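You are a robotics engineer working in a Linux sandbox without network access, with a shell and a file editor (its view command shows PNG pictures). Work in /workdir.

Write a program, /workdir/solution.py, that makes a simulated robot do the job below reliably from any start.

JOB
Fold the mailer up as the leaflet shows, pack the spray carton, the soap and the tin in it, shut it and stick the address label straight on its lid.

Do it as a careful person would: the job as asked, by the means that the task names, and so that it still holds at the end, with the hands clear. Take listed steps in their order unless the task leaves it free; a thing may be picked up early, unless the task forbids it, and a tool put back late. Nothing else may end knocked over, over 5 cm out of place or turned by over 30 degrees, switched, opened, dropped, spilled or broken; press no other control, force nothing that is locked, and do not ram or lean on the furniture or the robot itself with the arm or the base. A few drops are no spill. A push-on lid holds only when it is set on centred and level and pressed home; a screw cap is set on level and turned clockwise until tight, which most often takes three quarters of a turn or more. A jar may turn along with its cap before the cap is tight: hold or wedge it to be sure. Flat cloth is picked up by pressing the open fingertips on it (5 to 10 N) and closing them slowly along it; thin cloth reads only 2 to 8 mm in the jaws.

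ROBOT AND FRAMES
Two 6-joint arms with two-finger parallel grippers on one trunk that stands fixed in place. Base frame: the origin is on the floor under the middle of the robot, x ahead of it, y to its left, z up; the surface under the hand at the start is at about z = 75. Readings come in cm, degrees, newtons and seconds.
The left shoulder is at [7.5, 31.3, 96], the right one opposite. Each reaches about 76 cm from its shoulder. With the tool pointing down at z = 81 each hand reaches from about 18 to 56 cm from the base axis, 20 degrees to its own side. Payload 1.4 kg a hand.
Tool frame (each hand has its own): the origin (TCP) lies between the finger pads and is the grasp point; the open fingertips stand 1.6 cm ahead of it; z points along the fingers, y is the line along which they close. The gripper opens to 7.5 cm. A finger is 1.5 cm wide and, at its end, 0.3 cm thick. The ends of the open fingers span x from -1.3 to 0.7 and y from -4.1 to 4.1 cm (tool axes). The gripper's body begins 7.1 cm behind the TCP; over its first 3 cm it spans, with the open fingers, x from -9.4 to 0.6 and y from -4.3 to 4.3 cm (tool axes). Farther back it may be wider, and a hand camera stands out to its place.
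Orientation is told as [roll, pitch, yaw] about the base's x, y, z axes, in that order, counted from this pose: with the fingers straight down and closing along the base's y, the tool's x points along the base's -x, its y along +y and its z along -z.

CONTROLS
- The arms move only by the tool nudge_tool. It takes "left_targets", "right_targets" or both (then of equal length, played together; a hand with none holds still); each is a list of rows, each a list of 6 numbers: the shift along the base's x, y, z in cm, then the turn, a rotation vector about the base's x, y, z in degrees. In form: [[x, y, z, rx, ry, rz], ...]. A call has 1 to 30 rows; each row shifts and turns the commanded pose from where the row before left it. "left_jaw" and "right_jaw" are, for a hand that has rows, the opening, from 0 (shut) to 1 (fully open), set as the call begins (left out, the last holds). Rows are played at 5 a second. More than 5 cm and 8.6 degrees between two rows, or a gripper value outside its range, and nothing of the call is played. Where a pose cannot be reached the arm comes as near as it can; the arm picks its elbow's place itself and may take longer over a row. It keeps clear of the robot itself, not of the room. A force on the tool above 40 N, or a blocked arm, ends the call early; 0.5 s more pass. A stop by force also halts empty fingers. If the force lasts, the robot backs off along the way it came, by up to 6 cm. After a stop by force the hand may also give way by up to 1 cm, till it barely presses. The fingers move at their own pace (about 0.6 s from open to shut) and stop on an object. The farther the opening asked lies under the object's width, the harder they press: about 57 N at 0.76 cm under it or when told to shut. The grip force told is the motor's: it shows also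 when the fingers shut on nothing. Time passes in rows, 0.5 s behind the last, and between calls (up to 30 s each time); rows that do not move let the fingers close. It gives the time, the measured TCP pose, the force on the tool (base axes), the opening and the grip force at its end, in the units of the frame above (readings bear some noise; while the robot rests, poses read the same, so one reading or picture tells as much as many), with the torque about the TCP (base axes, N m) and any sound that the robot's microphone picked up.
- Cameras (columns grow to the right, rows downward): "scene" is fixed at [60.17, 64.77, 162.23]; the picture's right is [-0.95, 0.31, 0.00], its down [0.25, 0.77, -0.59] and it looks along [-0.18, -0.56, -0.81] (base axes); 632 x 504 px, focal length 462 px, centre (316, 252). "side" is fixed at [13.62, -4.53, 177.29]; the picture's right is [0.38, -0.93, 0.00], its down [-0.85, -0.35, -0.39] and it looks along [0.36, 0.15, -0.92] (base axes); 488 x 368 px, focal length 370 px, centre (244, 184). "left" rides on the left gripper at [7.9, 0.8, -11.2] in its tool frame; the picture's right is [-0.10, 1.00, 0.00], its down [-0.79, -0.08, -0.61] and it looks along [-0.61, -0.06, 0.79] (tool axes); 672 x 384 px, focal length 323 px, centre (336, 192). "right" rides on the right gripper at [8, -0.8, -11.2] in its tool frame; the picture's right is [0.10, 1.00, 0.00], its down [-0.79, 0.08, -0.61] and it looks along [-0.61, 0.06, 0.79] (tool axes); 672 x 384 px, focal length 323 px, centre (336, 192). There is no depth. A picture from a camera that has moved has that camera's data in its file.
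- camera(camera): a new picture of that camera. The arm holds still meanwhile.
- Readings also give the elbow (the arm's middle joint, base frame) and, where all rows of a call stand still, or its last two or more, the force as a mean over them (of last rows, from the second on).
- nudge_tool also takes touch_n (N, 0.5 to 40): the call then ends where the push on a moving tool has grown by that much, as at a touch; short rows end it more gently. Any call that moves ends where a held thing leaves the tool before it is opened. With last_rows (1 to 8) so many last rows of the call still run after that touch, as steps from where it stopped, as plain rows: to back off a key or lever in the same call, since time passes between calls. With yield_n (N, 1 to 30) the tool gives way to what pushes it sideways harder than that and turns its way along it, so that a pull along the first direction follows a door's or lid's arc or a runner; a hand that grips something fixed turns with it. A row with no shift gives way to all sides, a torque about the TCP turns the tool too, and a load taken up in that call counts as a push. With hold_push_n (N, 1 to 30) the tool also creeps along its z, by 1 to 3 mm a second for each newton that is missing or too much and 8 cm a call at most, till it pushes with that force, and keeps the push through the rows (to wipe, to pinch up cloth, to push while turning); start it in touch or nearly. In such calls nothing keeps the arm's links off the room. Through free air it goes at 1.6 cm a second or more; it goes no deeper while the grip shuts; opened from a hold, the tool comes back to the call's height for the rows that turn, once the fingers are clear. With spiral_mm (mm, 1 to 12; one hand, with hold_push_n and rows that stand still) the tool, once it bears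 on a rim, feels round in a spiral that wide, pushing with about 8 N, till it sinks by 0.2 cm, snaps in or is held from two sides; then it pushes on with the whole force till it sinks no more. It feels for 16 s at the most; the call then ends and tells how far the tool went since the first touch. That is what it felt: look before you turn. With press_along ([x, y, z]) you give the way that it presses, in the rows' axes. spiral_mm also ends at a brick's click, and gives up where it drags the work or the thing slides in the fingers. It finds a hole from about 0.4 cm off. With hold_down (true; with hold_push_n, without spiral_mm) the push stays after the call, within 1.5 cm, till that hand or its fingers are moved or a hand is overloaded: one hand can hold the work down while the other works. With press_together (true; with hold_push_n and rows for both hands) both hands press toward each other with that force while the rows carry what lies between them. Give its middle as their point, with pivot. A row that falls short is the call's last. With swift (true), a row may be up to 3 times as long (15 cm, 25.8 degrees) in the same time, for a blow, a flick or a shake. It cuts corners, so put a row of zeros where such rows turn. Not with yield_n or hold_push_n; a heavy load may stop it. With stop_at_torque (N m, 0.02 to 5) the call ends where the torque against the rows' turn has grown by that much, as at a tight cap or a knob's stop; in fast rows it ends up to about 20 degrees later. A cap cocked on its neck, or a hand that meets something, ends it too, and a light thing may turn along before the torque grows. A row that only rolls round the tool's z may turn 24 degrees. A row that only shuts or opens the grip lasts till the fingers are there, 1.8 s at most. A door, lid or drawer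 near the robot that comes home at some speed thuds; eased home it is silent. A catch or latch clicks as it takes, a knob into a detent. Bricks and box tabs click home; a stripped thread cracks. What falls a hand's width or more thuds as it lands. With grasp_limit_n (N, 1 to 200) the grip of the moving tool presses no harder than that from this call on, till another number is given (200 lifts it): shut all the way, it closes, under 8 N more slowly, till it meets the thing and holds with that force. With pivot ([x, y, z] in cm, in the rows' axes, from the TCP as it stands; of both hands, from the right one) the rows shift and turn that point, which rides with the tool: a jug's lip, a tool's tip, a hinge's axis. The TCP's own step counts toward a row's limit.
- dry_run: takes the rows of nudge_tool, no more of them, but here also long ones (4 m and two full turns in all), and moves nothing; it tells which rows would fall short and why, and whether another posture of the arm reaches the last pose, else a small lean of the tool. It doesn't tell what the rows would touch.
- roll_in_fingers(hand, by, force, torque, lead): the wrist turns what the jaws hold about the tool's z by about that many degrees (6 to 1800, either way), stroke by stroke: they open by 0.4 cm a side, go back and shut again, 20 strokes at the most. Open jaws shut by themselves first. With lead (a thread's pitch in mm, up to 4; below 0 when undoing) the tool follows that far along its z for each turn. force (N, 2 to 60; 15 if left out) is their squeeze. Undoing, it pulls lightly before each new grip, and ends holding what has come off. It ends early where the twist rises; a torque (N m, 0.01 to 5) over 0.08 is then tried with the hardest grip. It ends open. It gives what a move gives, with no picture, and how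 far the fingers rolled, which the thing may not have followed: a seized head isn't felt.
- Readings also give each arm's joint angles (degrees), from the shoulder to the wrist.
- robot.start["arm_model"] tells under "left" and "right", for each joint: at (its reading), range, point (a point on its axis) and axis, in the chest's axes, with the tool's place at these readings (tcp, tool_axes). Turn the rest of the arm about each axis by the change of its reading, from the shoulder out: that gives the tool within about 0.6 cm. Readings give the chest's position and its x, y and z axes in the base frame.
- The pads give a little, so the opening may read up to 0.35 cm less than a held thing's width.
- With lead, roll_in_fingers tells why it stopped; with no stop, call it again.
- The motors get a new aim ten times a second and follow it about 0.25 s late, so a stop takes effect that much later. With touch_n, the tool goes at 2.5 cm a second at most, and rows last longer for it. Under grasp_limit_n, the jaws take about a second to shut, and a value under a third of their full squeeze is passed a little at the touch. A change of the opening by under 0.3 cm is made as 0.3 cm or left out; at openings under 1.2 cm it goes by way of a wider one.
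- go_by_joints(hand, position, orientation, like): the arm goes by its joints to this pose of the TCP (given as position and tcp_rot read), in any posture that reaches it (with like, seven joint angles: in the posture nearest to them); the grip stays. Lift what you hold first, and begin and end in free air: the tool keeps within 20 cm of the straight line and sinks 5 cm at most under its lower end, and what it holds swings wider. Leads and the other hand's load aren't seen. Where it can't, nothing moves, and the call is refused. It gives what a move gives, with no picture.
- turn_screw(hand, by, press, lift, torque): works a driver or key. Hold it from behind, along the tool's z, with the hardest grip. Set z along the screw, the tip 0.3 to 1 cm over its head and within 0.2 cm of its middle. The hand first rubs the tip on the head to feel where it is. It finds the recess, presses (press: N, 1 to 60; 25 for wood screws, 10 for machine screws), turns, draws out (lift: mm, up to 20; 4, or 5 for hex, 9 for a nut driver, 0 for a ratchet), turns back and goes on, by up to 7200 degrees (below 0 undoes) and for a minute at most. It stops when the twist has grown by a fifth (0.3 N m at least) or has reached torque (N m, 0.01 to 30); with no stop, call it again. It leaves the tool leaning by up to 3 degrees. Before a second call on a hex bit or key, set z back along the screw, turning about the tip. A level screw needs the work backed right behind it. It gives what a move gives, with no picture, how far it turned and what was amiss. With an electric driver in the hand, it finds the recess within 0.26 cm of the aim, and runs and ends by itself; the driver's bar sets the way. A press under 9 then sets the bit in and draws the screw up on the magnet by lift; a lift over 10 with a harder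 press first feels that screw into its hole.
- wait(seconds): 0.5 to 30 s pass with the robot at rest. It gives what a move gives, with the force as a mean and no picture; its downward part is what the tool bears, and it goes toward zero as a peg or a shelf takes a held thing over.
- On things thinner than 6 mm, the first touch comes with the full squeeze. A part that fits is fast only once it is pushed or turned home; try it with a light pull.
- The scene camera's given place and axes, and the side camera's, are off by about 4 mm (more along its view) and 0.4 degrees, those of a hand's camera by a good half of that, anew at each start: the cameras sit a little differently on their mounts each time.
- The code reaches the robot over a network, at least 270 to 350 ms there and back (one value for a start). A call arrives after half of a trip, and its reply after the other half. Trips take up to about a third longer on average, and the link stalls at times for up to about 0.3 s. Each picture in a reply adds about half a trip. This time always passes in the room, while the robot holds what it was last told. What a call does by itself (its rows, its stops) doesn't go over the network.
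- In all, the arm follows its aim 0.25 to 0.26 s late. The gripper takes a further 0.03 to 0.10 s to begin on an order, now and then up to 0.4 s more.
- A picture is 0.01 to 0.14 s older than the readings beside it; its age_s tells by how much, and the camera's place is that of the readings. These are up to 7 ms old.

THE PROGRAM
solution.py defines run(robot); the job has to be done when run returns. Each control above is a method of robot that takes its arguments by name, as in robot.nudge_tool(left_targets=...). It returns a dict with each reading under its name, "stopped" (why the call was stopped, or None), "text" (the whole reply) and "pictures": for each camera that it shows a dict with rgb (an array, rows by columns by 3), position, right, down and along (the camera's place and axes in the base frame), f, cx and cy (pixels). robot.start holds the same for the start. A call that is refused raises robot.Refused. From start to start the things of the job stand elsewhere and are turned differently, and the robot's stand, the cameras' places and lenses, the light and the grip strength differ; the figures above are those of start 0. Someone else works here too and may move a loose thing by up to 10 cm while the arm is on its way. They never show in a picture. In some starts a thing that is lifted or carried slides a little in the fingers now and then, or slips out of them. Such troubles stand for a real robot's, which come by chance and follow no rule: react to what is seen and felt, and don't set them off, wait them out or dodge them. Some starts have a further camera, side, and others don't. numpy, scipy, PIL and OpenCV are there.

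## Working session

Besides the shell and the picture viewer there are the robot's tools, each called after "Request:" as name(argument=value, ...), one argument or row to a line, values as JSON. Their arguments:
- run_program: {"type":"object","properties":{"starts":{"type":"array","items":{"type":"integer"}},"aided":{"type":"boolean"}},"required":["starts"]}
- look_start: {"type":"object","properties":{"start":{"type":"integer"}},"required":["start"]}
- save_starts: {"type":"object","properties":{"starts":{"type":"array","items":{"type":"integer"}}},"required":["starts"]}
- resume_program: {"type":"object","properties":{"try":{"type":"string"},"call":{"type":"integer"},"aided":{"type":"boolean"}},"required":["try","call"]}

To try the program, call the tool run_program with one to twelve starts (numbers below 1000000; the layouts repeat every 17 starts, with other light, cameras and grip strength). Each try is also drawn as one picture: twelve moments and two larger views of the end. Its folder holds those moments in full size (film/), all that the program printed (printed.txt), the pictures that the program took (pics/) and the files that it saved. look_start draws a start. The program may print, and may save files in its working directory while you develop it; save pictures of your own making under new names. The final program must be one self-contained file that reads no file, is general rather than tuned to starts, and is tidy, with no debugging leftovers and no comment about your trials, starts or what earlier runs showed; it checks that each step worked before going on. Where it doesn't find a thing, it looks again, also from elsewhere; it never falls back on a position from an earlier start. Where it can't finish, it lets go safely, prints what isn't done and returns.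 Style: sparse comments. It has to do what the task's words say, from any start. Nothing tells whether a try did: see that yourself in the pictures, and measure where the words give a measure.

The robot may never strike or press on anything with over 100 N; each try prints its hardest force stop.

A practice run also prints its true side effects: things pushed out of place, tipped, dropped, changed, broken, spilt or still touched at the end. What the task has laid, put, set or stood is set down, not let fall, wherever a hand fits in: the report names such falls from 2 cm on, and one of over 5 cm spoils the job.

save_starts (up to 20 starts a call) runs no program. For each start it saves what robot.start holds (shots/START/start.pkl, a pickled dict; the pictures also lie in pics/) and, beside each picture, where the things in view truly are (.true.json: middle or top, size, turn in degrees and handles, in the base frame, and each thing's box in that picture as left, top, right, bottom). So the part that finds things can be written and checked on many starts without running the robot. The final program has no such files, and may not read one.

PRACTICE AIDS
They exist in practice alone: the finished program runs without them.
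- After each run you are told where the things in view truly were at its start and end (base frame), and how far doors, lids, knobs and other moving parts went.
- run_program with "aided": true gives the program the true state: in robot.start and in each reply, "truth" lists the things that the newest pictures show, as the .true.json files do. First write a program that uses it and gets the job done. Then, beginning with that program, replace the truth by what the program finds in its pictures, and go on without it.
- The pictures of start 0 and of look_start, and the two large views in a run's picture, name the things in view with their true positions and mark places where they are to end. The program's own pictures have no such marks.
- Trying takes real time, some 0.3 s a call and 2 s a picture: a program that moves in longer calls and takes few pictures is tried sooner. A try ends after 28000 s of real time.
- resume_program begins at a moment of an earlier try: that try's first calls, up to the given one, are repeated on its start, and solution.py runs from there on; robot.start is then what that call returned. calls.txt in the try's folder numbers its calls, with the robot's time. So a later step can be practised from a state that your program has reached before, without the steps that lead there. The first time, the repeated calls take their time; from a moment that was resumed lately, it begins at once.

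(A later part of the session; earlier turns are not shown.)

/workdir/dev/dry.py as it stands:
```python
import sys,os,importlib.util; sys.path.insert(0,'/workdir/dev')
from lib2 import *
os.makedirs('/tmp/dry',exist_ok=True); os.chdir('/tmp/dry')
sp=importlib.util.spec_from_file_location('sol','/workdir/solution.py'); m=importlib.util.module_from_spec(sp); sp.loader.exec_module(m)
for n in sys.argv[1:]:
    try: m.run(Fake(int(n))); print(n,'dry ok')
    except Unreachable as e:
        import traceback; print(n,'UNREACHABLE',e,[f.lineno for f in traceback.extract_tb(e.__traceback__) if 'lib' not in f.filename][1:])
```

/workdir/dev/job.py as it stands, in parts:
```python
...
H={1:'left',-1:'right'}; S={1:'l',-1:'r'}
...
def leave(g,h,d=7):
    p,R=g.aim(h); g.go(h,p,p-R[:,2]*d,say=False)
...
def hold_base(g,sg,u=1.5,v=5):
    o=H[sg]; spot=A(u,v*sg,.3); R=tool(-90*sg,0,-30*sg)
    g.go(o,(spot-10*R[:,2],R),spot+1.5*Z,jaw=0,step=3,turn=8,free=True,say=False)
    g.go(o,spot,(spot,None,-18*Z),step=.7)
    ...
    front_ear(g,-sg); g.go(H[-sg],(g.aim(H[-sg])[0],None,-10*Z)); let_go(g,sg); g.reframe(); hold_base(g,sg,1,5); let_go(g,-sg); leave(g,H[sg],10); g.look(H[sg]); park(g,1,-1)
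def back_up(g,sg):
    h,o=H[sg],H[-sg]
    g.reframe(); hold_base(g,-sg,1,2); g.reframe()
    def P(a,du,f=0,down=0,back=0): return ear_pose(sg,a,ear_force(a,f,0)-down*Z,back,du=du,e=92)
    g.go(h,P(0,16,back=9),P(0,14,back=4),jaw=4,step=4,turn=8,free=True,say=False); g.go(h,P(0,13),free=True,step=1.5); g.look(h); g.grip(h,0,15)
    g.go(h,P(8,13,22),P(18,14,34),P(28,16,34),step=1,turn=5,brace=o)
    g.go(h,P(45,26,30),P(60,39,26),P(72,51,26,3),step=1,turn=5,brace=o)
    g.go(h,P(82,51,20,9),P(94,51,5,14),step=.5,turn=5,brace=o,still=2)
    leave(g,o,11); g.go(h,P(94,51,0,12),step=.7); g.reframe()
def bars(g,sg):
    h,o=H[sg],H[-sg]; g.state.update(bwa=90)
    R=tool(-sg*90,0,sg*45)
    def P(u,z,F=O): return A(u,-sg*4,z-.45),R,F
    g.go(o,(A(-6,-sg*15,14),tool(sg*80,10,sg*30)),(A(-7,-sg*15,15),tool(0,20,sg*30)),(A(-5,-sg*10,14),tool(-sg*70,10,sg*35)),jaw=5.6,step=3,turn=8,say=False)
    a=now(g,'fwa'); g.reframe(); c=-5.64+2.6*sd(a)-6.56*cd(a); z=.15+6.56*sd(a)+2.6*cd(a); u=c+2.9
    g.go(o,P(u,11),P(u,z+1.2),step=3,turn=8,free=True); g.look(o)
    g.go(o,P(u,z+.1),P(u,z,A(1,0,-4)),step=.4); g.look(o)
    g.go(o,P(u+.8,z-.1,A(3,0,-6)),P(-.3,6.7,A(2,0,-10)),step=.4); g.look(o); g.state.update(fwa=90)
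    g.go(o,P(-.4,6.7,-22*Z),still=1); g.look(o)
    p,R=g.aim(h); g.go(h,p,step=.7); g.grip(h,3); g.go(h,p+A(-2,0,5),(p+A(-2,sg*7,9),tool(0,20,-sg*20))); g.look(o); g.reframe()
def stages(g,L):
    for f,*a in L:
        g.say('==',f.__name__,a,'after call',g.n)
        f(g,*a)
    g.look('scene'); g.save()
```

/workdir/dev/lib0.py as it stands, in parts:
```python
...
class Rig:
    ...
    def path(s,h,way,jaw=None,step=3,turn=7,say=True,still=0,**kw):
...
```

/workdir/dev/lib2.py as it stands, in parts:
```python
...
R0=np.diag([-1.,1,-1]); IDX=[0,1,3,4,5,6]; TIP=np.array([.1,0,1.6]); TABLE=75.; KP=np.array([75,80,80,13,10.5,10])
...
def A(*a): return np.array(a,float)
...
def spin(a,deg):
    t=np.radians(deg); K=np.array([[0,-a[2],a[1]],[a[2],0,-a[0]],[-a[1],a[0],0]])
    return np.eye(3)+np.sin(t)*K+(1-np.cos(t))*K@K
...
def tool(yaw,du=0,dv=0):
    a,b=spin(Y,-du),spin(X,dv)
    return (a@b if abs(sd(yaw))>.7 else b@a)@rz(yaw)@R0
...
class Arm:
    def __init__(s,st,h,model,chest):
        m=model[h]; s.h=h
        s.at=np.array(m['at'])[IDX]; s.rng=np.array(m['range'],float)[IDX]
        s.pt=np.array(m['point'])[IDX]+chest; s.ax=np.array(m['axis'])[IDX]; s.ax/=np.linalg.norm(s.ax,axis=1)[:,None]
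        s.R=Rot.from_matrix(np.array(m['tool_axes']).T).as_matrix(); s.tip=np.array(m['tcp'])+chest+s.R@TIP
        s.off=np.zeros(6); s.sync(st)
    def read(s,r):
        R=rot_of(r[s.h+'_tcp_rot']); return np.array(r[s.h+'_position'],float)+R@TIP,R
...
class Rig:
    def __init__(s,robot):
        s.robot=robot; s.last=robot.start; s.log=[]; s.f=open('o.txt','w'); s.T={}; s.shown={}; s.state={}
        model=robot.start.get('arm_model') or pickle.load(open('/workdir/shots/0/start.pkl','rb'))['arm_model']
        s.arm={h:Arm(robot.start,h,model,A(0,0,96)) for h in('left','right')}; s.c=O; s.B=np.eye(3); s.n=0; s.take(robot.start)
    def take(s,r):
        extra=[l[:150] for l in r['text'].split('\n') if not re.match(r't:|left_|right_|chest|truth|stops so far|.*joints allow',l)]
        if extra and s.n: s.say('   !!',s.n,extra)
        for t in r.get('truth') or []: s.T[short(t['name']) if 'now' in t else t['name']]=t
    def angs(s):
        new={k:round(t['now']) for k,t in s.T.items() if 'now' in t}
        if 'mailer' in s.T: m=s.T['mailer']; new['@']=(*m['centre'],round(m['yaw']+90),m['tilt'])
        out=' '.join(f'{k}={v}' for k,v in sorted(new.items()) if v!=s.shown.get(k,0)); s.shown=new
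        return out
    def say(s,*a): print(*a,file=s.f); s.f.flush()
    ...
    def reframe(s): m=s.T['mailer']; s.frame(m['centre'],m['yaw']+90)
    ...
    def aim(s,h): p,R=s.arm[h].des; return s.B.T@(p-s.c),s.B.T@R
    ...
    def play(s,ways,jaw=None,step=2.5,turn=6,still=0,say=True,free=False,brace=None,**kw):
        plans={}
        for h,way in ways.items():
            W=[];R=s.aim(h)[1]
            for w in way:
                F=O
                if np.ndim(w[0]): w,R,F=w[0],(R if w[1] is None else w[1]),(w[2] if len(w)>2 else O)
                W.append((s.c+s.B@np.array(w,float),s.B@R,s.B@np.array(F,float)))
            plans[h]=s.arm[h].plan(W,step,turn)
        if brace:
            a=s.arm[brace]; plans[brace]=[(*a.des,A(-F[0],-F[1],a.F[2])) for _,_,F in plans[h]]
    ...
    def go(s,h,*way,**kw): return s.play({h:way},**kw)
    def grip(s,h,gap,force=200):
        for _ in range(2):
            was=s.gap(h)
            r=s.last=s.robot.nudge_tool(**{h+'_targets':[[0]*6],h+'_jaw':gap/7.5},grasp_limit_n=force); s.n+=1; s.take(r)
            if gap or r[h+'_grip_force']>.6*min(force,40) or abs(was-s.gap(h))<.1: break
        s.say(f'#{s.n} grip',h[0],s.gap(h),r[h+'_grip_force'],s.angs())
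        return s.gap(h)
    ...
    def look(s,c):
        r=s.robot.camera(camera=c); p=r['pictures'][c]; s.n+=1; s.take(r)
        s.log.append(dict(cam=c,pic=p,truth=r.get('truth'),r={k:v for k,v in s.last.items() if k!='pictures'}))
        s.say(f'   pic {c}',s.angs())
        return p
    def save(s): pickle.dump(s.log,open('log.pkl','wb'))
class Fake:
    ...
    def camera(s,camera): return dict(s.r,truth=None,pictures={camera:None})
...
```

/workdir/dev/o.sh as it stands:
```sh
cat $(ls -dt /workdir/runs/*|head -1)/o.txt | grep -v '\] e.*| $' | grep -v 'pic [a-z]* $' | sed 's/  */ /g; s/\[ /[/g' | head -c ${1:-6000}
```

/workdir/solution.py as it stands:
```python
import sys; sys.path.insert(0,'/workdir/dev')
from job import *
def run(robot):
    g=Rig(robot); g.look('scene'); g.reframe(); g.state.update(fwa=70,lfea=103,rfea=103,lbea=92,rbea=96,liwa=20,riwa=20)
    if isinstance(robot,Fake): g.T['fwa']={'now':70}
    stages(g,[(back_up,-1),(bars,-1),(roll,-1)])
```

Request:
resume_program(
  try="040_start3",
  call=93,
  aided=true,
)

```text
start 3: the program ran to its end; ended at 311 s after 48 calls; force stops 0; side effects: order box right inner is still touched; order box left front ear is still touched; picture: runs/048_start3/film.png
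truly, at the start (base frame, cm): mailer middle [40.2, 9.3, 75.1], turned -89.0 degrees; spray carton middle [42.0, 47.9, 75.9], turned -149.0 degrees; mailer inside top [40.6, 9.3, 75.3], turned -89.0 degrees; soap middle [31.4, -19.2, 75.8], turned 57.0 degrees; tin middle [29.3, 31.5, 75.8], turned 24.0 degrees; address label middle [54.8, -23.6, 82.5], turned -67.0 degrees; mailer left front ear middle [30.9, 21.1, 75.1], turned to -0.0 degrees (shut 90.0, open 0.0); mailer right front ear middle [31.5, -2.9, 75.1], turned to -0.0 degrees (shut 90.0, open 0.0); mailer left outer wall middle [39.9, 22.6, 75.1], turned to -0.0 degrees (shut 90.0, open 0.0); mailer left wall top middle [39.8, 26.3, 75.1], turned to 0.0 degrees (shut 90.0, open 0.0); mailer left inner wall middle [39.7, 30.1, 75.1], turned to 0.0 degrees (shut 90.0, open 0.0); mailer front wall middle [31.1, 9.1, 75.1], turned to 0.0 degrees (shut 90.0, open 0.0); mailer right wall top middle [40.6, -7.8, 75.1], turned to 0.0 degrees (shut 90.0, open 0.0); mailer right outer wall middle [40.5, -4.0, 75.1], turned to -0.0 degrees (shut 90.0, open 0.0); mailer right inner wall middle [40.6, -11.5, 75.1], turned to 0.0 degrees (shut 90.0, open 0.0); mailer left back ear middle [48.9, 21.5, 75.1], turned to 0.0 degrees (shut 90.0, open 0.0)
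truly, at the end (base frame, cm): mailer middle [38.9, 7.1, 75.1], turned -90.0 degrees; spray carton middle [42.0, 47.9, 75.9], turned -149.0 degrees; mailer inside top [39.3, 7.1, 75.3], turned -90.0 degrees; soap middle [31.4, -19.2, 75.8], turned 57.0 degrees; tin middle [29.3, 31.5, 75.8], turned 24.0 degrees; address label middle [54.8, -23.6, 82.5], turned -67.0 degrees; mailer right inner wall middle [38.9, -3.0, 84.5], turned to 15.9 degrees (shut 90.0, open 0.0); mailer left front ear middle [35.9, 16.1, 78.4], turned to 101.5 degrees (shut 90.0, open 0.0); mailer right wall top middle [38.9, -5.5, 81.7], turned to 53.0 degrees (shut 90.0, open 0.0); mailer left back ear middle [46.6, 16.7, 78.8], turned to 88.4 degrees (shut 90.0, open 0.0); mailer front wall middle [33.4, 7.1, 78.6], turned to 92.5 degrees (shut 90.0, open 0.0); mailer right front ear middle [35.8, -1.8, 78.4], turned to 103.1 degrees (shut 90.0, open 0.0); mailer right outer wall middle [38.9, -4.2, 78.3], turned to 64.8 degrees (shut 90.0, open 0.0); mailer left outer wall middle [39.0, 20.4, 75.2], turned to 0.3 degrees (shut 90.0, open 0.0); mailer back wall middle [47.7, 7.1, 76.6], turned to 24.3 degrees (shut 90.0, open 0.0); mailer left wall top middle [39.0, 24.2, 75.2], turned to 0.6 degrees (shut 90.0, open 0.0)
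truly, parts that move: mailer left front ear turns from 90 (shut) to 0 (open) degrees: -0 at the start, -0 to 105.3 on the way, 101.5 at the end; mailer right front ear turns from 90 (shut) to 0 (open) degrees: -0 at the start, -0 to 103.2 on the way, 103.1 at the end; mailer left outer wall turns from 90 (shut) to 0 (open) degrees: -0 at the start, -0 to 0.3 on the way, 0.3 at the end; mailer left wall top turns from 90 (shut) to 0 (open) degrees: 0 at the start, 0 to 0.6 on the way, 0.6 at the end; mailer left inner wall turns from 90 (shut) to 0 (open) degrees: 0 at the start, 0 to 19.7 on the way, 19.7 at the end; mailer front wall turns from 90 (shut) to 0 (open) degrees: 0 at the start, 0 to 92.5 on the way, 92.5 at the end; mailer right wall top turns from 90 (shut) to 0 (open) degrees: 0 at the start, 0 to 77.8 on the way, 53 at the end; mailer right outer wall turns from 90 (shut) to 0 (open) degrees: -0 at the start, -0 to 90.5 on the way, 64.8 at the end
```

```bash
cd /workdir; sh dev/o.sh 7000
```

```text
 !! 1 ['taken']
 pic scene @=(39.4, 7.3, 75.1, 3, 0) fwa=69 lbea=88 lfea=104 liwa=20 lwto=1 rfea=103 riwa=13 rwto=7
== back_up [-1] after call 1
#3 l [1. 2. 0.3] e [-0.4 0.6 -0.3] F [1 0 20] g 0.0 | rbea=96
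#5 r [10.5 -9.4 2.8] e [-0. -0.2 -0.2] F [-3 0 1] g 3.92 | rlwi=1 rwto=6
 !! 6 ['taken']
#8 grip r 0.26 9.3 rbea=89
#9 r [8.3 -9.4 4.5] e [-0. 0.4 -0.4] F [14 5 -5] g 0.29 | @=(39.1, 7.1, 75.1, 1, 0) bwa=19 rbea=90
#10 r [4.4 -9.4 5. ] e [0.6 0.5 0.8] F [6 2 3] g 0.29 | @=(39.1, 7.1, 75.1, 0, 0) bwa=57 rbea=89
#11 r [2.5 -9.4 3.9] e [1.1 0.4 0.8] F [5 0 12] g 0.26 | bwa=62 rbea=88
#13 r [2.5 -9.4 3.9] e [1.1 0.4 0.9] F [3 -1 11] g 0.26 | @=(39.1, 7.1, 75.2, 0, 0) bwa=63 rbea=89
== bars [-1] after call 13
#15 l [-2.7 4. 8. ] e [-0.2 0.2 0.3] F [1 1 3] g 5.57 | @=(39.0, 7.1, 75.2, 0, 0)
 !! 16 ['taken']
#17 l [-2.7 4. 6.8] e [-0. 0.1 -0.2] F [-3 1 6] g 5.57 | @=(39.0, 7.1, 75.1, 0, 0) lfea=105
 !! 18 ['taken']
#19 l [-0.3 4. 6.2] e [-0.1 0.3 -0.1] F [-5 -2 13] g 5.51 | fwa=88 lbea=90 lfea=104
 !! 20 ['taken']
#21 l [-0.4 4. 6.2] e [-0.2 0.5 -0.3] F [0 0 23] g 5.51 | lbea=89
 !! 22 ['taken']
#23 r [3.3 -9. 3.9] e [1.4 0.4 1.4] F [2 -1 0] g 0.26 | lbea=88
#24 grip r 2.96 0.1 @=(39.0, 7.1, 75.2, 0, 0) bwa=24 fwa=92 lfea=102
 !! 26 ['taken']
 pic left @=(39.0, 7.1, 75.1, 0, 0)
== roll [-1] after call 26
 !! 28 ['taken']
 pic right @=(39.0, 7.1, 75.2, 0, 0)
#29 r [-0.5 -11.4 11.1] e [-0. -0.6 -0.2] F [-4 -4 0] g 0.0 | riwa=24 rowa=63 rwto=15
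#30 r [-0.5 -12.8 9.6] e [0.3 -0.1 0.2] F [1 -1 2] g 7.48 | riwa=19 rowa=83 rwto=12
#31 r [-0.5 -8.3 6.6] e [0.2 -0.5 0.5] F [-3 -4 4] g 7.48 | @=(39.0, 7.1, 75.1, 0, 0) rbea=90 riwa=29 rowa=90 rwto=63
#32 r [-0.5 -7.8 5.2] e [0.2 -0.1 2.2] F [-5 -9 14] g 5.74 | riwa=27 rwto=65
 !! 34 ['taken']
#35 r [-0.5 -8.3 3.6] e [0.4 1.3 4. ] F [-5 -4 18] g 3.68 | riwa=28 rwto=64
#36 r [-0.5 -8.8 3.1] e [0.7 1.4 4.7] F [-5 0 22] g 2.61 | @=(39.0, 7.2, 75.1, 0, 0) riwa=26 rwto=66
#37 r [-0.5 -9.1 3. ] e [0.8 1.5 4.9] F [-6 -1 17] g 1.94 | riwa=24 rwto=68
 !! 38 ['taken']
#39 grip r 0.0 28.3 riwa=17 rwto=74
#40 grip r 0.0 28.6 rowa=89
 !! 41 ['taken']
#42 r [-0.5 -9.5 2.8] e [0.6 1.2 4.2] F [-5 -2 30] g 0.0 | riwa=15 rwto=76
 !! 43 ['taken']
 pic right @=(39.1, 7.2, 75.1, 0, 0) rwto=77
#44 r [-0.5 -9.5 3.2] e [2.1 2.7 4.9] F [-3 -1 10] g 2.99 | @=(39.1, 7.2, 75.1, 1, 0) riwa=14 rowa=88 rwto=78
 !! 45 ['taken']
 !! 47 ['taken']
 pic right @=(38.9, 7.1, 75.1, 0, 0) riwa=16 rowa=65 rwto=53
 !! 48 ['taken']
```

```bash
cd /workdir; python3 - <<'E'
s=open('dev/job.py').read()
i=s.index('def back_up'); j=s.index('def bars')
s=s[:i]+'''def back_up(g,sg):
    h,o=H[sg],H[-sg]
    g.reframe(); hold_base(g,-sg,1,2); g.reframe(); hinge=A(5.64,sg*9.4,.15)
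    def P(a,du,T=0,down=0,back=0):
        arm=spin(Y,-a)@A(4.6,0,3.4); R=tool(0,du)
        return hinge+arm-R[:,2]*back,R,A(-arm[2],0,arm[0])*T/32.7-down*Z
    g.go(h,P(0,16,back=8),P(0,14,back=3),jaw=4,step=4,turn=8,free=True,say=False); g.go(h,P(0,13),free=True,step=1.5); g.grip(h,0,30)
    g.go(h,P(5,13,30),P(15,13,45),P(27,14,50),step=.6,turn=5,brace=o)
    g.go(h,P(40,26,30),P(53,39,30),P(66,52,35),step=.8,turn=5,brace=o)
    g.go(h,P(78,53,45,3),P(90,54,45,8),step=.5,turn=5,brace=o,still=2)
    g.go(h,P(93,54,10,14),step=.5,brace=o,still=1)
    leave(g,o,11); g.go(h,P(93,54,0,14),step=.7); g.reframe()
'''+s[j:]
open('dev/job.py','w').write(s)
s=open('dev/lib2.py').read()
s=s.replace("r't:|left_|","r't:|taken|left_|")
open('dev/lib2.py','w').write(s)
E
sed -i 's/stages(g,.*/stages(g,[(back_up,-1),(bars,-1)])/' solution.py; AT=39.4,7.3 python3 dev/dry.py 3
```

```text
  L 101 l 9 tip+:base[3-9] tip-:base[3-9]
  L 143 r 6 tip+:rbea[1-5]
  L 12 l 12 tip+:base[1-7] tip-:base[1-7]
  L 155 l 5 finger+:lfea[3-5]
  L 156 l 7 finger+:lfea[1-7] finger-:lbea[6-7]
  L 157 l 5 finger+:lfea[1-5] finger-:lbea[1-5]
  L 158 r 5 tip+:rbea[1-5]
3 dry ok
```

Request:
resume_program(
  try="040_start3",
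  call=93,
  aided=true,
)

```text
start 3: the program ran to its end; ended at 279 s after 26 calls; force stops 0; side effects: order box left front ear is still touched; picture: runs/049_start3/film.png
truly, at the start (base frame, cm): mailer middle [40.2, 9.3, 75.1], turned -89.0 degrees; spray carton middle [42.0, 47.9, 75.9], turned -149.0 degrees; mailer inside top [40.6, 9.3, 75.3], turned -89.0 degrees; soap middle [31.4, -19.2, 75.8], turned 57.0 degrees; tin middle [29.3, 31.5, 75.8], turned 24.0 degrees; address label middle [54.8, -23.6, 82.5], turned -67.0 degrees; mailer left front ear middle [30.9, 21.1, 75.1], turned to -0.0 degrees (shut 90.0, open 0.0); mailer right front ear middle [31.5, -2.9, 75.1], turned to -0.0 degrees (shut 90.0, open 0.0); mailer left outer wall middle [39.9, 22.6, 75.1], turned to -0.0 degrees (shut 90.0, open 0.0); mailer left wall top middle [39.8, 26.3, 75.1], turned to 0.0 degrees (shut 90.0, open 0.0); mailer left inner wall middle [39.7, 30.1, 75.1], turned to 0.0 degrees (shut 90.0, open 0.0); mailer front wall middle [31.1, 9.1, 75.1], turned to 0.0 degrees (shut 90.0, open 0.0); mailer right wall top middle [40.6, -7.8, 75.1], turned to 0.0 degrees (shut 90.0, open 0.0); mailer right outer wall middle [40.5, -4.0, 75.1], turned to -0.0 degrees (shut 90.0, open 0.0); mailer right inner wall middle [40.6, -11.5, 75.1], turned to 0.0 degrees (shut 90.0, open 0.0); mailer left back ear middle [48.9, 21.5, 75.1], turned to 0.0 degrees (shut 90.0, open 0.0)
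truly, at the end (base frame, cm): mailer middle [38.5, 6.9, 75.3], turned -91.0 degrees; spray carton middle [42.0, 47.9, 75.9], turned -149.0 degrees; mailer inside top [38.9, 6.9, 75.5], turned -91.0 degrees; soap middle [31.4, -19.2, 75.8], turned 57.0 degrees; tin middle [29.3, 31.5, 75.8], turned 24.0 degrees; address label middle [54.8, -23.6, 82.5], turned -67.0 degrees; mailer left front ear middle [35.6, 15.9, 78.4], turned to 103.7 degrees (shut 90.0, open 0.0); mailer front wall middle [33.0, 7.1, 78.8], turned to 92.5 degrees (shut 90.0, open 0.0); mailer left back ear middle [46.5, 16.4, 78.7], turned to 86.9 degrees (shut 90.0, open 0.0); mailer left outer wall middle [38.8, 20.2, 75.2], turned to 1.5 degrees (shut 90.0, open 0.0); mailer right inner wall middle [38.0, -13.7, 77.0], turned to 13.0 degrees (shut 90.0, open 0.0); mailer back wall middle [47.3, 6.7, 76.6], turned to 21.9 degrees (shut 90.0, open 0.0); mailer right wall top middle [38.1, -10.2, 75.7], turned to 6.5 degrees (shut 90.0, open 0.0); mailer right front ear middle [35.2, -2.0, 78.7], turned to 101.4 degrees (shut 90.0, open 0.0); mailer right outer wall middle [38.1, -6.4, 75.6], turned to 0.0 degrees (shut 90.0, open 0.0); mailer left wall top middle [38.9, 23.9, 75.2], turned to 0.6 degrees (shut 90.0, open 0.0)
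truly, parts that move: mailer left front ear turns from 90 (shut) to 0 (open) degrees: -0 at the start, -0 to 107.9 on the way, 103.7 at the end; mailer right front ear turns from 90 (shut) to 0 (open) degrees: -0 at the start, -0 to 103.2 on the way, 101.4 at the end; mailer left outer wall turns from 90 (shut) to 0 (open) degrees: -0 at the start, -0 to 1.5 on the way, 1.5 at the end; mailer left wall top turns from 90 (shut) to 0 (open) degrees: 0 at the start, 0 to 0.6 on the way, 0.6 at the end; mailer left inner wall turns from 90 (shut) to 0 (open) degrees: 0 at the start, 0 to 19.7 on the way, 19.7 at the end; mailer front wall turns from 90 (shut) to 0 (open) degrees: 0 at the start, 0 to 92.5 on the way, 92.5 at the end; mailer right wall top turns from 90 (shut) to 0 (open) degrees: 0 at the start, 0 to 6.6 on the way, 6.5 at the end; mailer right outer wall turns from 90 (shut) to 0 (open) degrees: -0 at the start, -0 to 0.1 on the way, 0 at the end
```

```bash
cd /workdir; sh dev/o.sh 7000
```

```text
 pic scene @=(39.4, 7.3, 75.1, 3, 0) fwa=69 lbea=88 lfea=104 liwa=20 lwto=1 rfea=103 riwa=13 rwto=7
== back_up [-1] after call 1
#3 l [1. 2. 0.3] e [-0.5 0.6 -0.3] F [0 0 19] g 0.0 | rbea=96
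#5 r [10.2 -9.4 3.5] e [0.3 -0.1 -0. ] F [-9 -6 0] g 3.92 | rlwi=1 rwto=6
#6 grip r 0.23 30.0 rbea=89
#7 r [8.2 -9.4 5.3] e [-0.4 0.1 -0.7] F [15 4 -7] g 0.23 | @=(38.8, 7.1, 75.1, -1, 0) bwa=12 rbea=90
#8 r [4.4 -9.4 5.7] e [-0.1 0.2 0.6] F [5 3 2] g 0.23 | bwa=52 rbea=88
 !! 9 ['stopped in row 8 (right hand): the arm was blocked; the commanded pose is now the measured one']
#9 r [3.8 -9.3 6.6] e [-0. -0. -0.] F [1 0 1] g 0.23 | @=(38.9, 7.0, 75.2, -1, 0) bwa=57
#10 r [2. -9.4 4.6] e [1. 0.2 0.7] F [-1 -4 23] g 0.23 | @=(38.8, 7.0, 75.2, -1, 0) bwa=58
#12 r [2. -9.4 4.6] e [1.2 0.3 1.2] F [-2 -3 22] g 0.23 | rbea=89
== bars [-1] after call 12
#14 l [-2.7 4. 8. ] e [0.1 0.1 -0.4] F [0 1 2] g 5.6 | @=(38.7, 7.0, 75.2, 0, 0) rbea=90
 pic left lfea=103
#16 l [-2.7 4. 6.8] e [0. 0. -0.1] F [-1 2 7] g 5.6 | @=(38.7, 7.0, 75.1, 0, 0) lfea=108
#18 l [-0.3 4. 6.2] e [0.4 0.3 -0. ] F [-4 -3 13] g 5.57 | fwa=92 lfea=107
#20 l [-0.4 4. 6.2] e [0.2 0.5 -0.3] F [4 -3 21] g 5.57 | lbea=87 lfea=106
#23 grip r 3.02 0.4 @=(38.7, 7.0, 75.2, 0, 0) bwa=21
#24 r [1.2 -16. 13.6] e [-1.1 -0.1 -1.1] F [-4 -1 -1] g 3.02 | @=(38.5, 6.9, 75.3, -1, 1) bwa=22 lfea=104 lowa=2 rfea=101
```

```bash
cd /workdir; python3 - <<'E'
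s=open('dev/job.py').read()
i=s.index('def back_up'); j=s.index('def bars')
s=s[:i]+'''def on_ear(sg,a,du,down=0,back=0):
    R=tool(0,du); return A(5.64,sg*9.4,.15)+spin(Y,-a)@A(4.4,0,3.2)-R[:,2]*back,R,-down*Z
def take_ear(g,sg,a,du,force=40):
    h=H[sg]; g.go(h,on_ear(sg,a,du+3,back=8),on_ear(sg,a,du+1,back=3),jaw=4,step=4,turn=8,free=True,say=False)
    g.go(h,on_ear(sg,a,du),free=True,step=1.5); return g.grip(h,0,force)
def back_up(g,sg):
    h,o=H[sg],H[-sg]; g.reframe()
    take_ear(g,-sg,0,2); g.go(o,*[on_ear(-sg,a,a+2,4) for a in(10,20,30,40,50)],turn=5,still=1)
    g.reframe(); g.state.update(bwa=48); take_ear(g,sg,48,6)
    g.grip(o,4); g.go(o,on_ear(-sg,50,50,back=4),(A(-3,-sg*14,14),tool(0,30,sg*10)),say=False)
    g.go(h,*[on_ear(sg,a,a-42,F) for a,F in((58,4),(70,5),(82,7),(90,10),(96,12))],turn=5,still=1); g.reframe()
'''+s[j:]
s=s.replace("g.go(o,(A(-6,-sg*15,14),tool(sg*80,10,sg*30)),(A(-7,-sg*15,15),tool(0,20,sg*30)),(A(-5,-sg*10,14)","g.go(o,(A(-7,-sg*15,15),tool(0,20,sg*30)),(A(-5,-sg*10,14)")
open('dev/job.py','w').write(s)
E
AT=39.4,7.3 python3 dev/dry.py 3
```

```text
  L 143 l 10 tip+:lbea[1-9] tip-:lbea[1-9]
  L 146 r 12 tip+:rbea[1-6]
  L 154 l 5 finger+:lfea[3-5]
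  L 155 l 7 finger+:lfea[1-7] finger-:lbea[6-7]
  L 156 l 5 finger+:lfea[1-5] finger-:lbea[1-5]
  L 157 r 4 tip+:rbea[1-4]
3 dry ok
```

Request:
resume_program(
  try="040_start3",
  call=93,
  aided=true,
)

```text
start 3: the program ran to its end; ended at 274 s after 25 calls; force stops 0; side effects: order box left front ear is still touched; order box left back ear is still touched; picture: runs/050_start3/film.png
truly, at the start (base frame, cm): mailer middle [40.2, 9.3, 75.1], turned -89.0 degrees; spray carton middle [42.0, 47.9, 75.9], turned -149.0 degrees; mailer inside top [40.6, 9.3, 75.3], turned -89.0 degrees; soap middle [31.4, -19.2, 75.8], turned 57.0 degrees; tin middle [29.3, 31.5, 75.8], turned 24.0 degrees; address label middle [54.8, -23.6, 82.5], turned -67.0 degrees; mailer left front ear middle [30.9, 21.1, 75.1], turned to -0.0 degrees (shut 90.0, open 0.0); mailer right front ear middle [31.5, -2.9, 75.1], turned to -0.0 degrees (shut 90.0, open 0.0); mailer left outer wall middle [39.9, 22.6, 75.1], turned to -0.0 degrees (shut 90.0, open 0.0); mailer left wall top middle [39.8, 26.3, 75.1], turned to 0.0 degrees (shut 90.0, open 0.0); mailer left inner wall middle [39.7, 30.1, 75.1], turned to 0.0 degrees (shut 90.0, open 0.0); mailer front wall middle [31.1, 9.1, 75.1], turned to 0.0 degrees (shut 90.0, open 0.0); mailer right wall top middle [40.6, -7.8, 75.1], turned to 0.0 degrees (shut 90.0, open 0.0); mailer right outer wall middle [40.5, -4.0, 75.1], turned to -0.0 degrees (shut 90.0, open 0.0); mailer right inner wall middle [40.6, -11.5, 75.1], turned to 0.0 degrees (shut 90.0, open 0.0); mailer left back ear middle [48.9, 21.5, 75.1], turned to 0.0 degrees (shut 90.0, open 0.0)
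truly, at the end (base frame, cm): mailer middle [38.5, 5.8, 75.1], turned -85.0 degrees; spray carton middle [42.0, 47.9, 75.9], turned -149.0 degrees; mailer inside top [38.9, 5.8, 75.3], turned -85.0 degrees; soap middle [31.4, -19.2, 75.8], turned 57.0 degrees; tin middle [29.3, 31.5, 75.8], turned 24.0 degrees; address label middle [54.8, -23.6, 82.5], turned -67.0 degrees; mailer left front ear middle [34.7, 14.7, 78.4], turned to 97.2 degrees (shut 90.0, open 0.0); mailer left back ear middle [40.7, 15.7, 78.4], turned to 85.5 degrees (shut 90.0, open 0.0); mailer right lid wing middle [44.7, -5.0, 87.5], turned to 1.2 degrees (shut 90.0, open 0.0); mailer left lid wing middle [42.8, 17.5, 87.5], turned to 0.1 degrees (shut 90.0, open 0.0); mailer front wall middle [33.0, 5.3, 78.6], turned to 92.4 degrees (shut 90.0, open 0.0); mailer back wall middle [44.0, 6.3, 78.6], turned to 92.3 degrees (shut 90.0, open 0.0); mailer lid middle [43.8, 6.2, 87.5], turned to -1.3 degrees (shut 90.0, open 0.0); mailer left outer wall middle [37.4, 19.0, 75.2], turned to 0.1 degrees (shut 90.0, open 0.0); mailer right back ear middle [42.3, -3.4, 78.4], turned to 89.4 degrees (shut 90.0, open 0.0); mailer right inner wall middle [40.2, -14.7, 76.4], turned to 13.0 degrees (shut 90.0, open 0.0)
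truly, parts that move: mailer left front ear turns from 90 (shut) to 0 (open) degrees: -0 at the start, -0 to 103.6 on the way, 97.2 at the end; mailer right front ear turns from 90 (shut) to 0 (open) degrees: -0 at the start, -0 to 103.2 on the way, 102.9 at the end; mailer left outer wall turns from 90 (shut) to 0 (open) degrees: -0 at the start, -0 to 0.1 on the way, 0.1 at the end; mailer left wall top turns from 90 (shut) to 0 (open) degrees: 0 at the start, 0 to 0.6 on the way, 0.6 at the end; mailer left inner wall turns from 90 (shut) to 0 (open) degrees: 0 at the start, 0 to 19.7 on the way, 19.7 at the end; mailer front wall turns from 90 (shut) to 0 (open) degrees: 0 at the start, 0 to 92.4 on the way, 92.4 at the end; mailer right wall top turns from 90 (shut) to 0 (open) degrees: 0 at the start, 0 to 6.6 on the way, 6.5 at the end; mailer right outer wall turns from 90 (shut) to 0 (open) degrees: -0 at the start, -0 to 0.4 on the way, 0.3 at the end
```

```bash
cd /workdir; sh dev/o.sh 7000
```

```text
 pic scene @=(39.4, 7.3, 75.1, 3, 0) fwa=69 lbea=88 lfea=104 liwa=20 lwto=1 rfea=103 riwa=13 rwto=7
== back_up [-1] after call 1
#3 l [10. 9.4 3.3] e [-0.3 0.4 -0.1] F [-1 -1 0] g 4.0 | rbea=96
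#4 grip l 0.2 57.2 @=(39.8, 6.7, 75.2, 5, 0) lbea=89 lfea=103
#5 l [6. 9.4 5.6] e [-0.5 0. -0.6] F [4 0 1] g 0.23 | @=(38.8, 6.5, 75.4, 6, 2) bwa=46 lbea=86 li=-2
#7 r [6.2 -9.4 5.6] e [-0. -0.1 -0.2] F [-11 -5 0] g 3.92 | rlwi=1
#8 grip r 0.23 34.3 @=(38.7, 6.1, 75.3, 6, 2) bwa=45 rbea=91
#9 grip l 4.03 0.0 
#11 r [2. -9.4 4.2] e [-0.3 0. 0.1] F [-4 -2 17] g 0.23 | @=(38.5, 5.8, 75.1, 5, 0) bwa=92 li=-1 rbea=89 rwto=6
== bars [-1] after call 11
#15 l [-2.7 4. 6.8] e [-0.1 0.1 -0.4] F [0 1 6] g 5.63 | lfea=104
#17 l [-0.3 4. 6.2] e [0.5 0.5 -0.4] F [-3 0 12] g 5.63 | fwa=92 lfea=97
#22 grip r 3.02 0.1 
```

```bash
cd /workdir; python3 - <<'E'
s=open('dev/lib2.py').read()
s=s.replace("    def __init__(s,robot):\n        s.robot=robot;","    def __init__(s,robot,run=None,n=0):\n        s.robot=robot; s.hist={};")
s=s.replace("s.n=0; s.take(robot.start)\n","""s.n=0; s.take(robot.start)
        if run:
            import glob
            h=pickle.load(open(glob.glob(f'/workdir/runs/{run:03d}_*')[0]+'/hist.pkl','rb'))[n]; s.__dict__.update(h); s.n=n
            if isinstance(robot,Fake):
                robot.r=dict(s.last,truth=None)
                for h,a in s.arm.items(): robot.r[h+'_position']=a.cmd[0]-a.cmd[1]@TIP; robot.r[h+'_tcp_rot']=Rot.from_matrix(a.cmd[1]@R0).as_euler('xyz',degrees=True)
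    def mark(s):
        s.hist[s.n]=copy.deepcopy(dict(arm=s.arm,c=s.c,B=s.B,T=s.T,state=s.state,last={k:v for k,v in s.last.items() if k!='pictures'}))
""")
s=s.replace("        plans={}\n        for h,way","        plans={}; s.mark()\n        for h,way")
s=s.replace("        for _ in range(2):\n            was","        for _ in range(2):\n            s.mark(); was")
s=s.replace("        r=s.robot.camera(camera=c)","        s.mark(); r=s.robot.camera(camera=c)")
s=s.replace("def save(s): pickle.dump(s.log,open('log.pkl','wb'))","def save(s): pickle.dump(s.log,open('log.pkl','wb')); pickle.dump(s.hist,open('hist.pkl','wb'))")
open('dev/lib2.py','w').write(s)
s=open('dev/job.py').read()
s=s.replace("""g.go(o,P(u,11),P(u,z+1.2),step=3,turn=8,free=True); g.look(o)
    g.go(o,P(u,z+.1),P(u,z,A(1,0,-4)),step=.4); g.look(o)
    g.go(o,P(u+.8,z-.1,A(3,0,-6)),P(-.3,6.7,A(2,0,-10)),step=.4); g.look(o); g.state.update(fwa=90)
    g.go(o,P(-.4,6.7,-22*Z),still=1); g.look(o)
    p,R=g.aim(h); g.go(h,p,step=.7); g.grip(h,3); g.go(h,p+A(-2,0,5),(p+A(-2,sg*7,9),tool(0,20,-sg*20))); g.look(o); g.reframe()""",
"""g.go(o,P(u,11),P(u,z+1.2),step=3,turn=8,free=True)
    g.go(o,P(u,z+.1),P(u,z,A(1,0,-4)),P(u+.8,z-.1,A(3,0,-6)),P(-.3,6.7,A(2,0,-10)),P(-.4,6.7,-22*Z),step=.4,still=1); g.state.update(fwa=90)
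    p,R=g.aim(h); g.go(h,p,step=.7); g.grip(h,3); g.go(h,p+A(-2,0,5),(p+A(-2,sg*7,9),tool(0,20,-sg*20))); g.look(o)
    g.grip(o,6.6); g.look(o); g.reframe()""")
s=s.replace("""    g.look('scene'); g.save()""","""    g.look('scene')""").replace("""def stages(g,L):
    for f,*a in L:
        g.say('==',f.__name__,a,'after call',g.n)
        f(g,*a)
""","""def stages(g,L):
    try:
        for f,*a in L:
            g.say('==',f.__name__,a,'after call',g.n)
            f(g,*a)
    finally: g.mark(); g.save()
""")
open('dev/job.py','w').write(s)
E
cat > solution.py <<'E'
import sys; sys.path.insert(0,'/workdir/dev')
from job import *
def run(robot):
    g=Rig(robot); g.n=93; g.look('scene'); g.reframe(); g.state.update(fwa=70,lfea=103,rfea=103,lbea=92,rbea=96,liwa=20,riwa=20)
    if isinstance(robot,Fake): g.T['fwa']={'now':70}
    stages(g,[(back_up,-1),(bars,-1),(roll,-1)])
E
AT=39.4,7.3 python3 dev/dry.py 3 | tail -1
```

```text
3 dry ok
```

Request:
resume_program(
  try="040_start3",
  call=93,
  aided=true,
)

```text
start 3: the program ran to its end; ended at 306 s after 43 calls; force stops 0; side effects: order box left front ear is still touched; order box left back ear is still touched; picture: runs/051_start3/film.png
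truly, at the start (base frame, cm): mailer middle [40.2, 9.3, 75.1], turned -89.0 degrees; spray carton middle [42.0, 47.9, 75.9], turned -149.0 degrees; mailer inside top [40.6, 9.3, 75.3], turned -89.0 degrees; soap middle [31.4, -19.2, 75.8], turned 57.0 degrees; tin middle [29.3, 31.5, 75.8], turned 24.0 degrees; address label middle [54.8, -23.6, 82.5], turned -67.0 degrees; mailer left front ear middle [30.9, 21.1, 75.1], turned to -0.0 degrees (shut 90.0, open 0.0); mailer right front ear middle [31.5, -2.9, 75.1], turned to -0.0 degrees (shut 90.0, open 0.0); mailer left outer wall middle [39.9, 22.6, 75.1], turned to -0.0 degrees (shut 90.0, open 0.0); mailer left wall top middle [39.8, 26.3, 75.1], turned to 0.0 degrees (shut 90.0, open 0.0); mailer left inner wall middle [39.7, 30.1, 75.1], turned to 0.0 degrees (shut 90.0, open 0.0); mailer front wall middle [31.1, 9.1, 75.1], turned to 0.0 degrees (shut 90.0, open 0.0); mailer right wall top middle [40.6, -7.8, 75.1], turned to 0.0 degrees (shut 90.0, open 0.0); mailer right outer wall middle [40.5, -4.0, 75.1], turned to -0.0 degrees (shut 90.0, open 0.0); mailer right inner wall middle [40.6, -11.5, 75.1], turned to 0.0 degrees (shut 90.0, open 0.0); mailer left back ear middle [48.9, 21.5, 75.1], turned to 0.0 degrees (shut 90.0, open 0.0)
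truly, at the end (base frame, cm): mailer middle [37.4, 4.7, 75.1], turned -88.0 degrees; spray carton middle [42.0, 47.9, 75.9], turned -149.0 degrees; mailer inside top [37.8, 4.7, 75.3], turned -88.0 degrees; soap middle [31.4, -19.2, 75.8], turned 57.0 degrees; tin middle [29.3, 31.5, 75.8], turned 24.0 degrees; address label middle [54.8, -23.6, 82.5], turned -67.0 degrees; mailer right inner wall middle [37.8, -6.2, 82.4], turned to 64.5 degrees (shut 90.0, open 0.0); mailer left back ear middle [41.8, 14.6, 79.2], turned to 85.8 degrees (shut 90.0, open 0.0); mailer left front ear middle [33.4, 14.0, 78.8], turned to 92.3 degrees (shut 90.0, open 0.0); mailer right wall top middle [37.9, -9.4, 80.9], turned to 43.7 degrees (shut 90.0, open 0.0); mailer right front ear middle [34.1, -4.9, 78.8], turned to 89.3 degrees (shut 90.0, open 0.0); mailer right outer wall middle [37.8, -7.3, 77.8], turned to 51.0 degrees (shut 90.0, open 0.0); mailer back wall middle [44.5, 5.0, 78.3], turned to 64.9 degrees (shut 90.0, open 0.0); mailer left outer wall middle [36.9, 18.0, 75.2], turned to 0.3 degrees (shut 90.0, open 0.0); mailer front wall middle [31.3, 4.5, 78.5], turned to 82.0 degrees (shut 90.0, open 0.0); mailer right back ear middle [42.5, -4.7, 79.2], turned to 86.1 degrees (shut 90.0, open 0.0)
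truly, parts that move: mailer left front ear turns from 90 (shut) to 0 (open) degrees: -0 at the start, -0 to 103.6 on the way, 92.3 at the end; mailer right front ear turns from 90 (shut) to 0 (open) degrees: -0 at the start, -0 to 103.2 on the way, 89.3 at the end; mailer left outer wall turns from 90 (shut) to 0 (open) degrees: -0 at the start, -0 to 0.3 on the way, 0.3 at the end; mailer left wall top turns from 90 (shut) to 0 (open) degrees: 0 at the start, 0 to 0.6 on the way, 0.6 at the end; mailer left inner wall turns from 90 (shut) to 0 (open) degrees: 0 at the start, 0 to 19.7 on the way, 19.7 at the end; mailer front wall turns from 90 (shut) to 0 (open) degrees: 0 at the start, 0 to 92.5 on the way, 82 at the end; mailer right wall top turns from 90 (shut) to 0 (open) degrees: 0 at the start, 0 to 88.8 on the way, 43.7 at the end; mailer right outer wall turns from 90 (shut) to 0 (open) degrees: -0 at the start, -0 to 90.7 on the way, 51 at the end
```

```bash
cd /workdir; sh dev/o.sh 7000 | sed -n '/== bars/,$p'
```

```text
== bars [-1] after call 104
#107 l [-0.4 4. 6.2] e [0.2 0.5 -0.7] F [3 -1 22] g 5.6 | fwa=92 lfea=101
#109 grip r 3.02 0.1 @=(38.2, 5.9, 75.1, 6, 0)
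#112 grip l 6.58 0.0 bwa=84 li=0
== roll [-1] after call 113
#116 r [-0.5 -11.4 11.1] e [-0.1 -0.5 -0.1] F [-3 -4 0] g 0.0 | riwa=24 rowa=63 rwto=15
#117 r [-0.5 -12.8 9.6] e [0.2 -0. 0.3] F [0 -1 3] g 7.48 | riwa=20 rowa=82 rwto=12
#118 r [-0.5 -8.3 6.6] e [0.2 -0.3 0.4] F [-4 -6 5] g 7.48 | rbea=94 riwa=31 rowa=91 rwto=62
#119 r [-0.5 -7.8 5.2] e [0.2 0.3 0.1] F [-5 -4 3] g 5.77 | bwa=85 fwa=91 riwa=51 rowa=90 rwto=72
#120 r [-0.5 -7.9 4.3] e [0. 0.6 -0. ] F [-4 -3 2] g 4.58 | rbea=91 rfea=96 riwa=59 rowa=88 rwto=79
#122 r [-0.5 -8.3 3.6] e [0.2 0.8 0.4] F [-1 1 2] g 3.6 | rfea=93 riwa=68
#123 r [-0.5 -8.8 3.1] e [0.3 0.8 0.2] F [-1 1 3] g 2.49 | riwa=72 rowa=90 rwto=89
 !! 124 ['stopped in row 1 (right hand): the held thing left the tool; the commanded pose is now the measured one']
#124 r [-0.2 -8.5 3.4] e [-0. -0. -0.] F [0 0 1] g 1.94 | @=(38.2, 5.6, 75.2, 6, 0) bwa=82 fwa=82 rfea=89 riwa=97 rowa=89 rwto=70
 pic right bwa=81
#127 grip r 0.9 20.9 @=(38.2, 5.8, 75.2, 7, 0) bwa=82 lfea=103 rfea=90 riwa=111 rowa=90 rwto=69
#128 grip r 0.87 39.2 
#130 r [-0.5 -9.5 2.8] e [0.1 0.5 0.2] F [0 3 19] g 0.87 | @=(38.2, 5.8, 75.1, 6, 0) lfea=102
#132 r [-0.5 -9.5 3.2] e [-0.2 0.1 0. ] F [0 1 -2] g 2.96 | @=(38.1, 5.4, 75.1, 6, 0) bwa=81 lfea=98 rfea=89 riwa=104 rowa=89 rwto=66
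 pic right @=(37.4, 4.7, 75.1, 2, 0) bwa=65 lfea=92 riwa=64 rowa=51 rwto=44
 pic scene rbea=86
```

```bash
cd /workdir; cat > solution.py <<'E'
import sys; sys.path.insert(0,'/workdir/dev')
from job import *
def test(g):
    g.look('left'); h='right'; g.reframe()
    g.go(h,((-1,-9.5,11),tool(0,15)),jaw=0); g.grip(h,0); g.go(h,(-1,-9.4,8.3),free=True); g.look(h)
    for F in (5,12,22,30):
        g.go(h,((-1,-9.4,7.3),None,-F*Z),step=.5,still=2); g.look('left')
    g.go(h,(-1,-9.4,7.3),(-1,-9.4,12),(-1,-20,14)); g.look('left')
    g.go('left',((0,4,12),None)); g.go('left',((0,-2,7),tool(80,0,-45))); g.look('left')
def run(robot):
    g=Rig(robot); g.n=141; g.look('scene'); g.reframe()
    stages(g,[(test,)])
E
```

```text
(no output)
```

Request:
resume_program(
  try="047_start3",
  call=141,
  aided=true,
)

```text
start 3: the program ran to its end; ended at 337 s after 20 calls; force stops 0; side effects: order box left front ear is still touched; picture: runs/052_start3/film.png
truly, at the start (base frame, cm): mailer middle [40.2, 9.3, 75.1], turned -89.0 degrees; spray carton middle [42.0, 47.9, 75.9], turned -149.0 degrees; mailer inside top [40.6, 9.3, 75.3], turned -89.0 degrees; soap middle [31.4, -19.2, 75.8], turned 57.0 degrees; tin middle [29.3, 31.5, 75.8], turned 24.0 degrees; address label middle [54.8, -23.6, 82.5], turned -67.0 degrees; mailer left front ear middle [30.9, 21.1, 75.1], turned to -0.0 degrees (shut 90.0, open 0.0); mailer right front ear middle [31.5, -2.9, 75.1], turned to -0.0 degrees (shut 90.0, open 0.0); mailer left outer wall middle [39.9, 22.6, 75.1], turned to -0.0 degrees (shut 90.0, open 0.0); mailer left wall top middle [39.8, 26.3, 75.1], turned to 0.0 degrees (shut 90.0, open 0.0); mailer left inner wall middle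 [39.7, 30.1, 75.1], turned to 0.0 degrees (shut 90.0, open 0.0); mailer front wall middle [31.1, 9.1, 75.1], turned to 0.0 degrees (shut 90.0, open 0.0); mailer right wall top middle [40.6, -7.8, 75.1], turned to 0.0 degrees (shut 90.0, open 0.0); mailer right outer wall middle [40.5, -4.0, 75.1], turned to -0.0 degrees (shut 90.0, open 0.0); mailer right inner wall middle [40.6, -11.5, 75.1], turned to 0.0 degrees (shut 90.0, open 0.0); mailer left back ear middle [48.9, 21.5, 75.1], turned to 0.0 degrees (shut 90.0, open 0.0)
truly, at the end (base frame, cm): mailer middle [40.1, 6.0, 75.1], turned -85.0 degrees; spray carton middle [42.0, 47.9, 75.9], turned -149.0 degrees; mailer inside top [40.5, 6.0, 75.3], turned -85.0 degrees; soap middle [31.4, -19.2, 75.8], turned 57.0 degrees; tin middle [29.3, 31.5, 75.8], turned 24.0 degrees; address label middle [54.8, -23.6, 82.5], turned -67.0 degrees; mailer front wall middle [34.5, 5.5, 78.6], turned to 91.6 degrees (shut 90.0, open 0.0); mailer left front ear middle [36.1, 14.4, 78.4], turned to 107.6 degrees (shut 90.0, open 0.0); mailer right inner wall middle [41.1, -4.9, 82.5], turned to 63.5 degrees (shut 90.0, open 0.0); mailer right wall top middle [41.4, -8.1, 80.9], turned to 43.6 degrees (shut 90.0, open 0.0); mailer right front ear middle [37.9, -3.8, 78.4], turned to 89.6 degrees (shut 90.0, open 0.0); mailer back wall middle [49.0, 6.8, 76.3], turned to 18.5 degrees (shut 90.0, open 0.0); mailer left back ear middle [47.1, 16.3, 78.6], turned to 87.8 degrees (shut 90.0, open 0.0); mailer right outer wall middle [41.2, -6.0, 77.8], turned to 51.0 degrees (shut 90.0, open 0.0); mailer right back ear middle [48.9, -2.7, 78.6], turned to 89.7 degrees (shut 90.0, open 0.0); mailer left outer wall middle [38.8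, 19.2, 75.2], turned to 0.1 degrees (shut 90.0, open 0.0)
truly, parts that move: mailer left front ear turns from 90 (shut) to 0 (open) degrees: -0 at the start, -0 to 107.6 on the way, 107.6 at the end; mailer right front ear turns from 90 (shut) to 0 (open) degrees: -0 at the start, -0 to 103.2 on the way, 89.6 at the end; mailer left outer wall turns from 90 (shut) to 0 (open) degrees: -0 at the start, -0 to 0.3 on the way, 0.1 at the end; mailer left wall top turns from 90 (shut) to 0 (open) degrees: 0 at the start, 0 to 0.6 on the way, 0.6 at the end; mailer left inner wall turns from 90 (shut) to 0 (open) degrees: 0 at the start, 0 to 19.7 on the way, 19.6 at the end; mailer front wall turns from 90 (shut) to 0 (open) degrees: 0 at the start, 0 to 92.4 on the way, 91.6 at the end; mailer right wall top turns from 90 (shut) to 0 (open) degrees: 0 at the start, 0 to 79.2 on the way, 43.6 at the end; mailer right outer wall turns from 90 (shut) to 0 (open) degrees: -0 at the start, -0 to 90.6 on the way, 51 at the end
```

```bash
cd /workdir; cat $(ls -dt /workdir/runs/*|head -1)/o.txt; python3 dev/mont.py last 2 0.9 left
```

```text
   pic scene @=(39.2, 7.0, 75.1, 2, 0) bwa=18 fwa=90 lbea=88 lfea=96 lwto=1 rfea=90 riwa=107 rowa=90 rwto=72
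== test [] after call 142
   pic left 
#144 r [-1.  -9.5 11. ] e [0.1 0.1 0.6] F [-5 -3  0] g 0.0 | rbea=90
#145 grip r 0.0 43.6 
#146 r [-1.  -9.4  8.3] e [0.4 0.5 0.7] F [0 0 2] g 0.0 | 
   pic right 
#148 r [-1.  -9.4  7.3] e [-0.9 -0.5 -1.3] F [1 1 1] g 0.0 | 
   pic left 
#150 r [-1.  -9.4  7.3] e [-2.2 -1.5 -2.8] F [-1  0  2] g 0.0 | 
   pic left 
#152 r [-1.  -9.4  7.3] e [-4.2 -3.  -5.4] F [-1 -1  1] g 0.0 | 
   pic left 
#154 r [-1.  -9.4  7.3] e [-5.8 -4.3 -7.2] F [ 0 -1  2] g 0.0 | 
   pic left 
#156 r [ -1. -20.  14.] e [0.2 0.1 0.7] F [3 3 0] g 0.0 | liwa=20
   pic left 
#158 l [ 0.  4. 12.] e [-0.3 -0.  -0.3] F [ 0  0 -2] g 5.6 | @=(39.5, 7.0, 76.9, 2, 17) fwa=84
#159 l [-0. -2.  7.] e [ 0.2 -0.   0.5] F [-3  1  6] g 5.57 | @=(40.1, 6.0, 75.1, 5, 0) fwa=90 lfea=106 riwa=109 rwto=69
   pic left fwa=92 lfea=108 riwa=64 rowa=53 rwto=44
   pic scene rowa=51
/workdir/runs/052_start3 7
```

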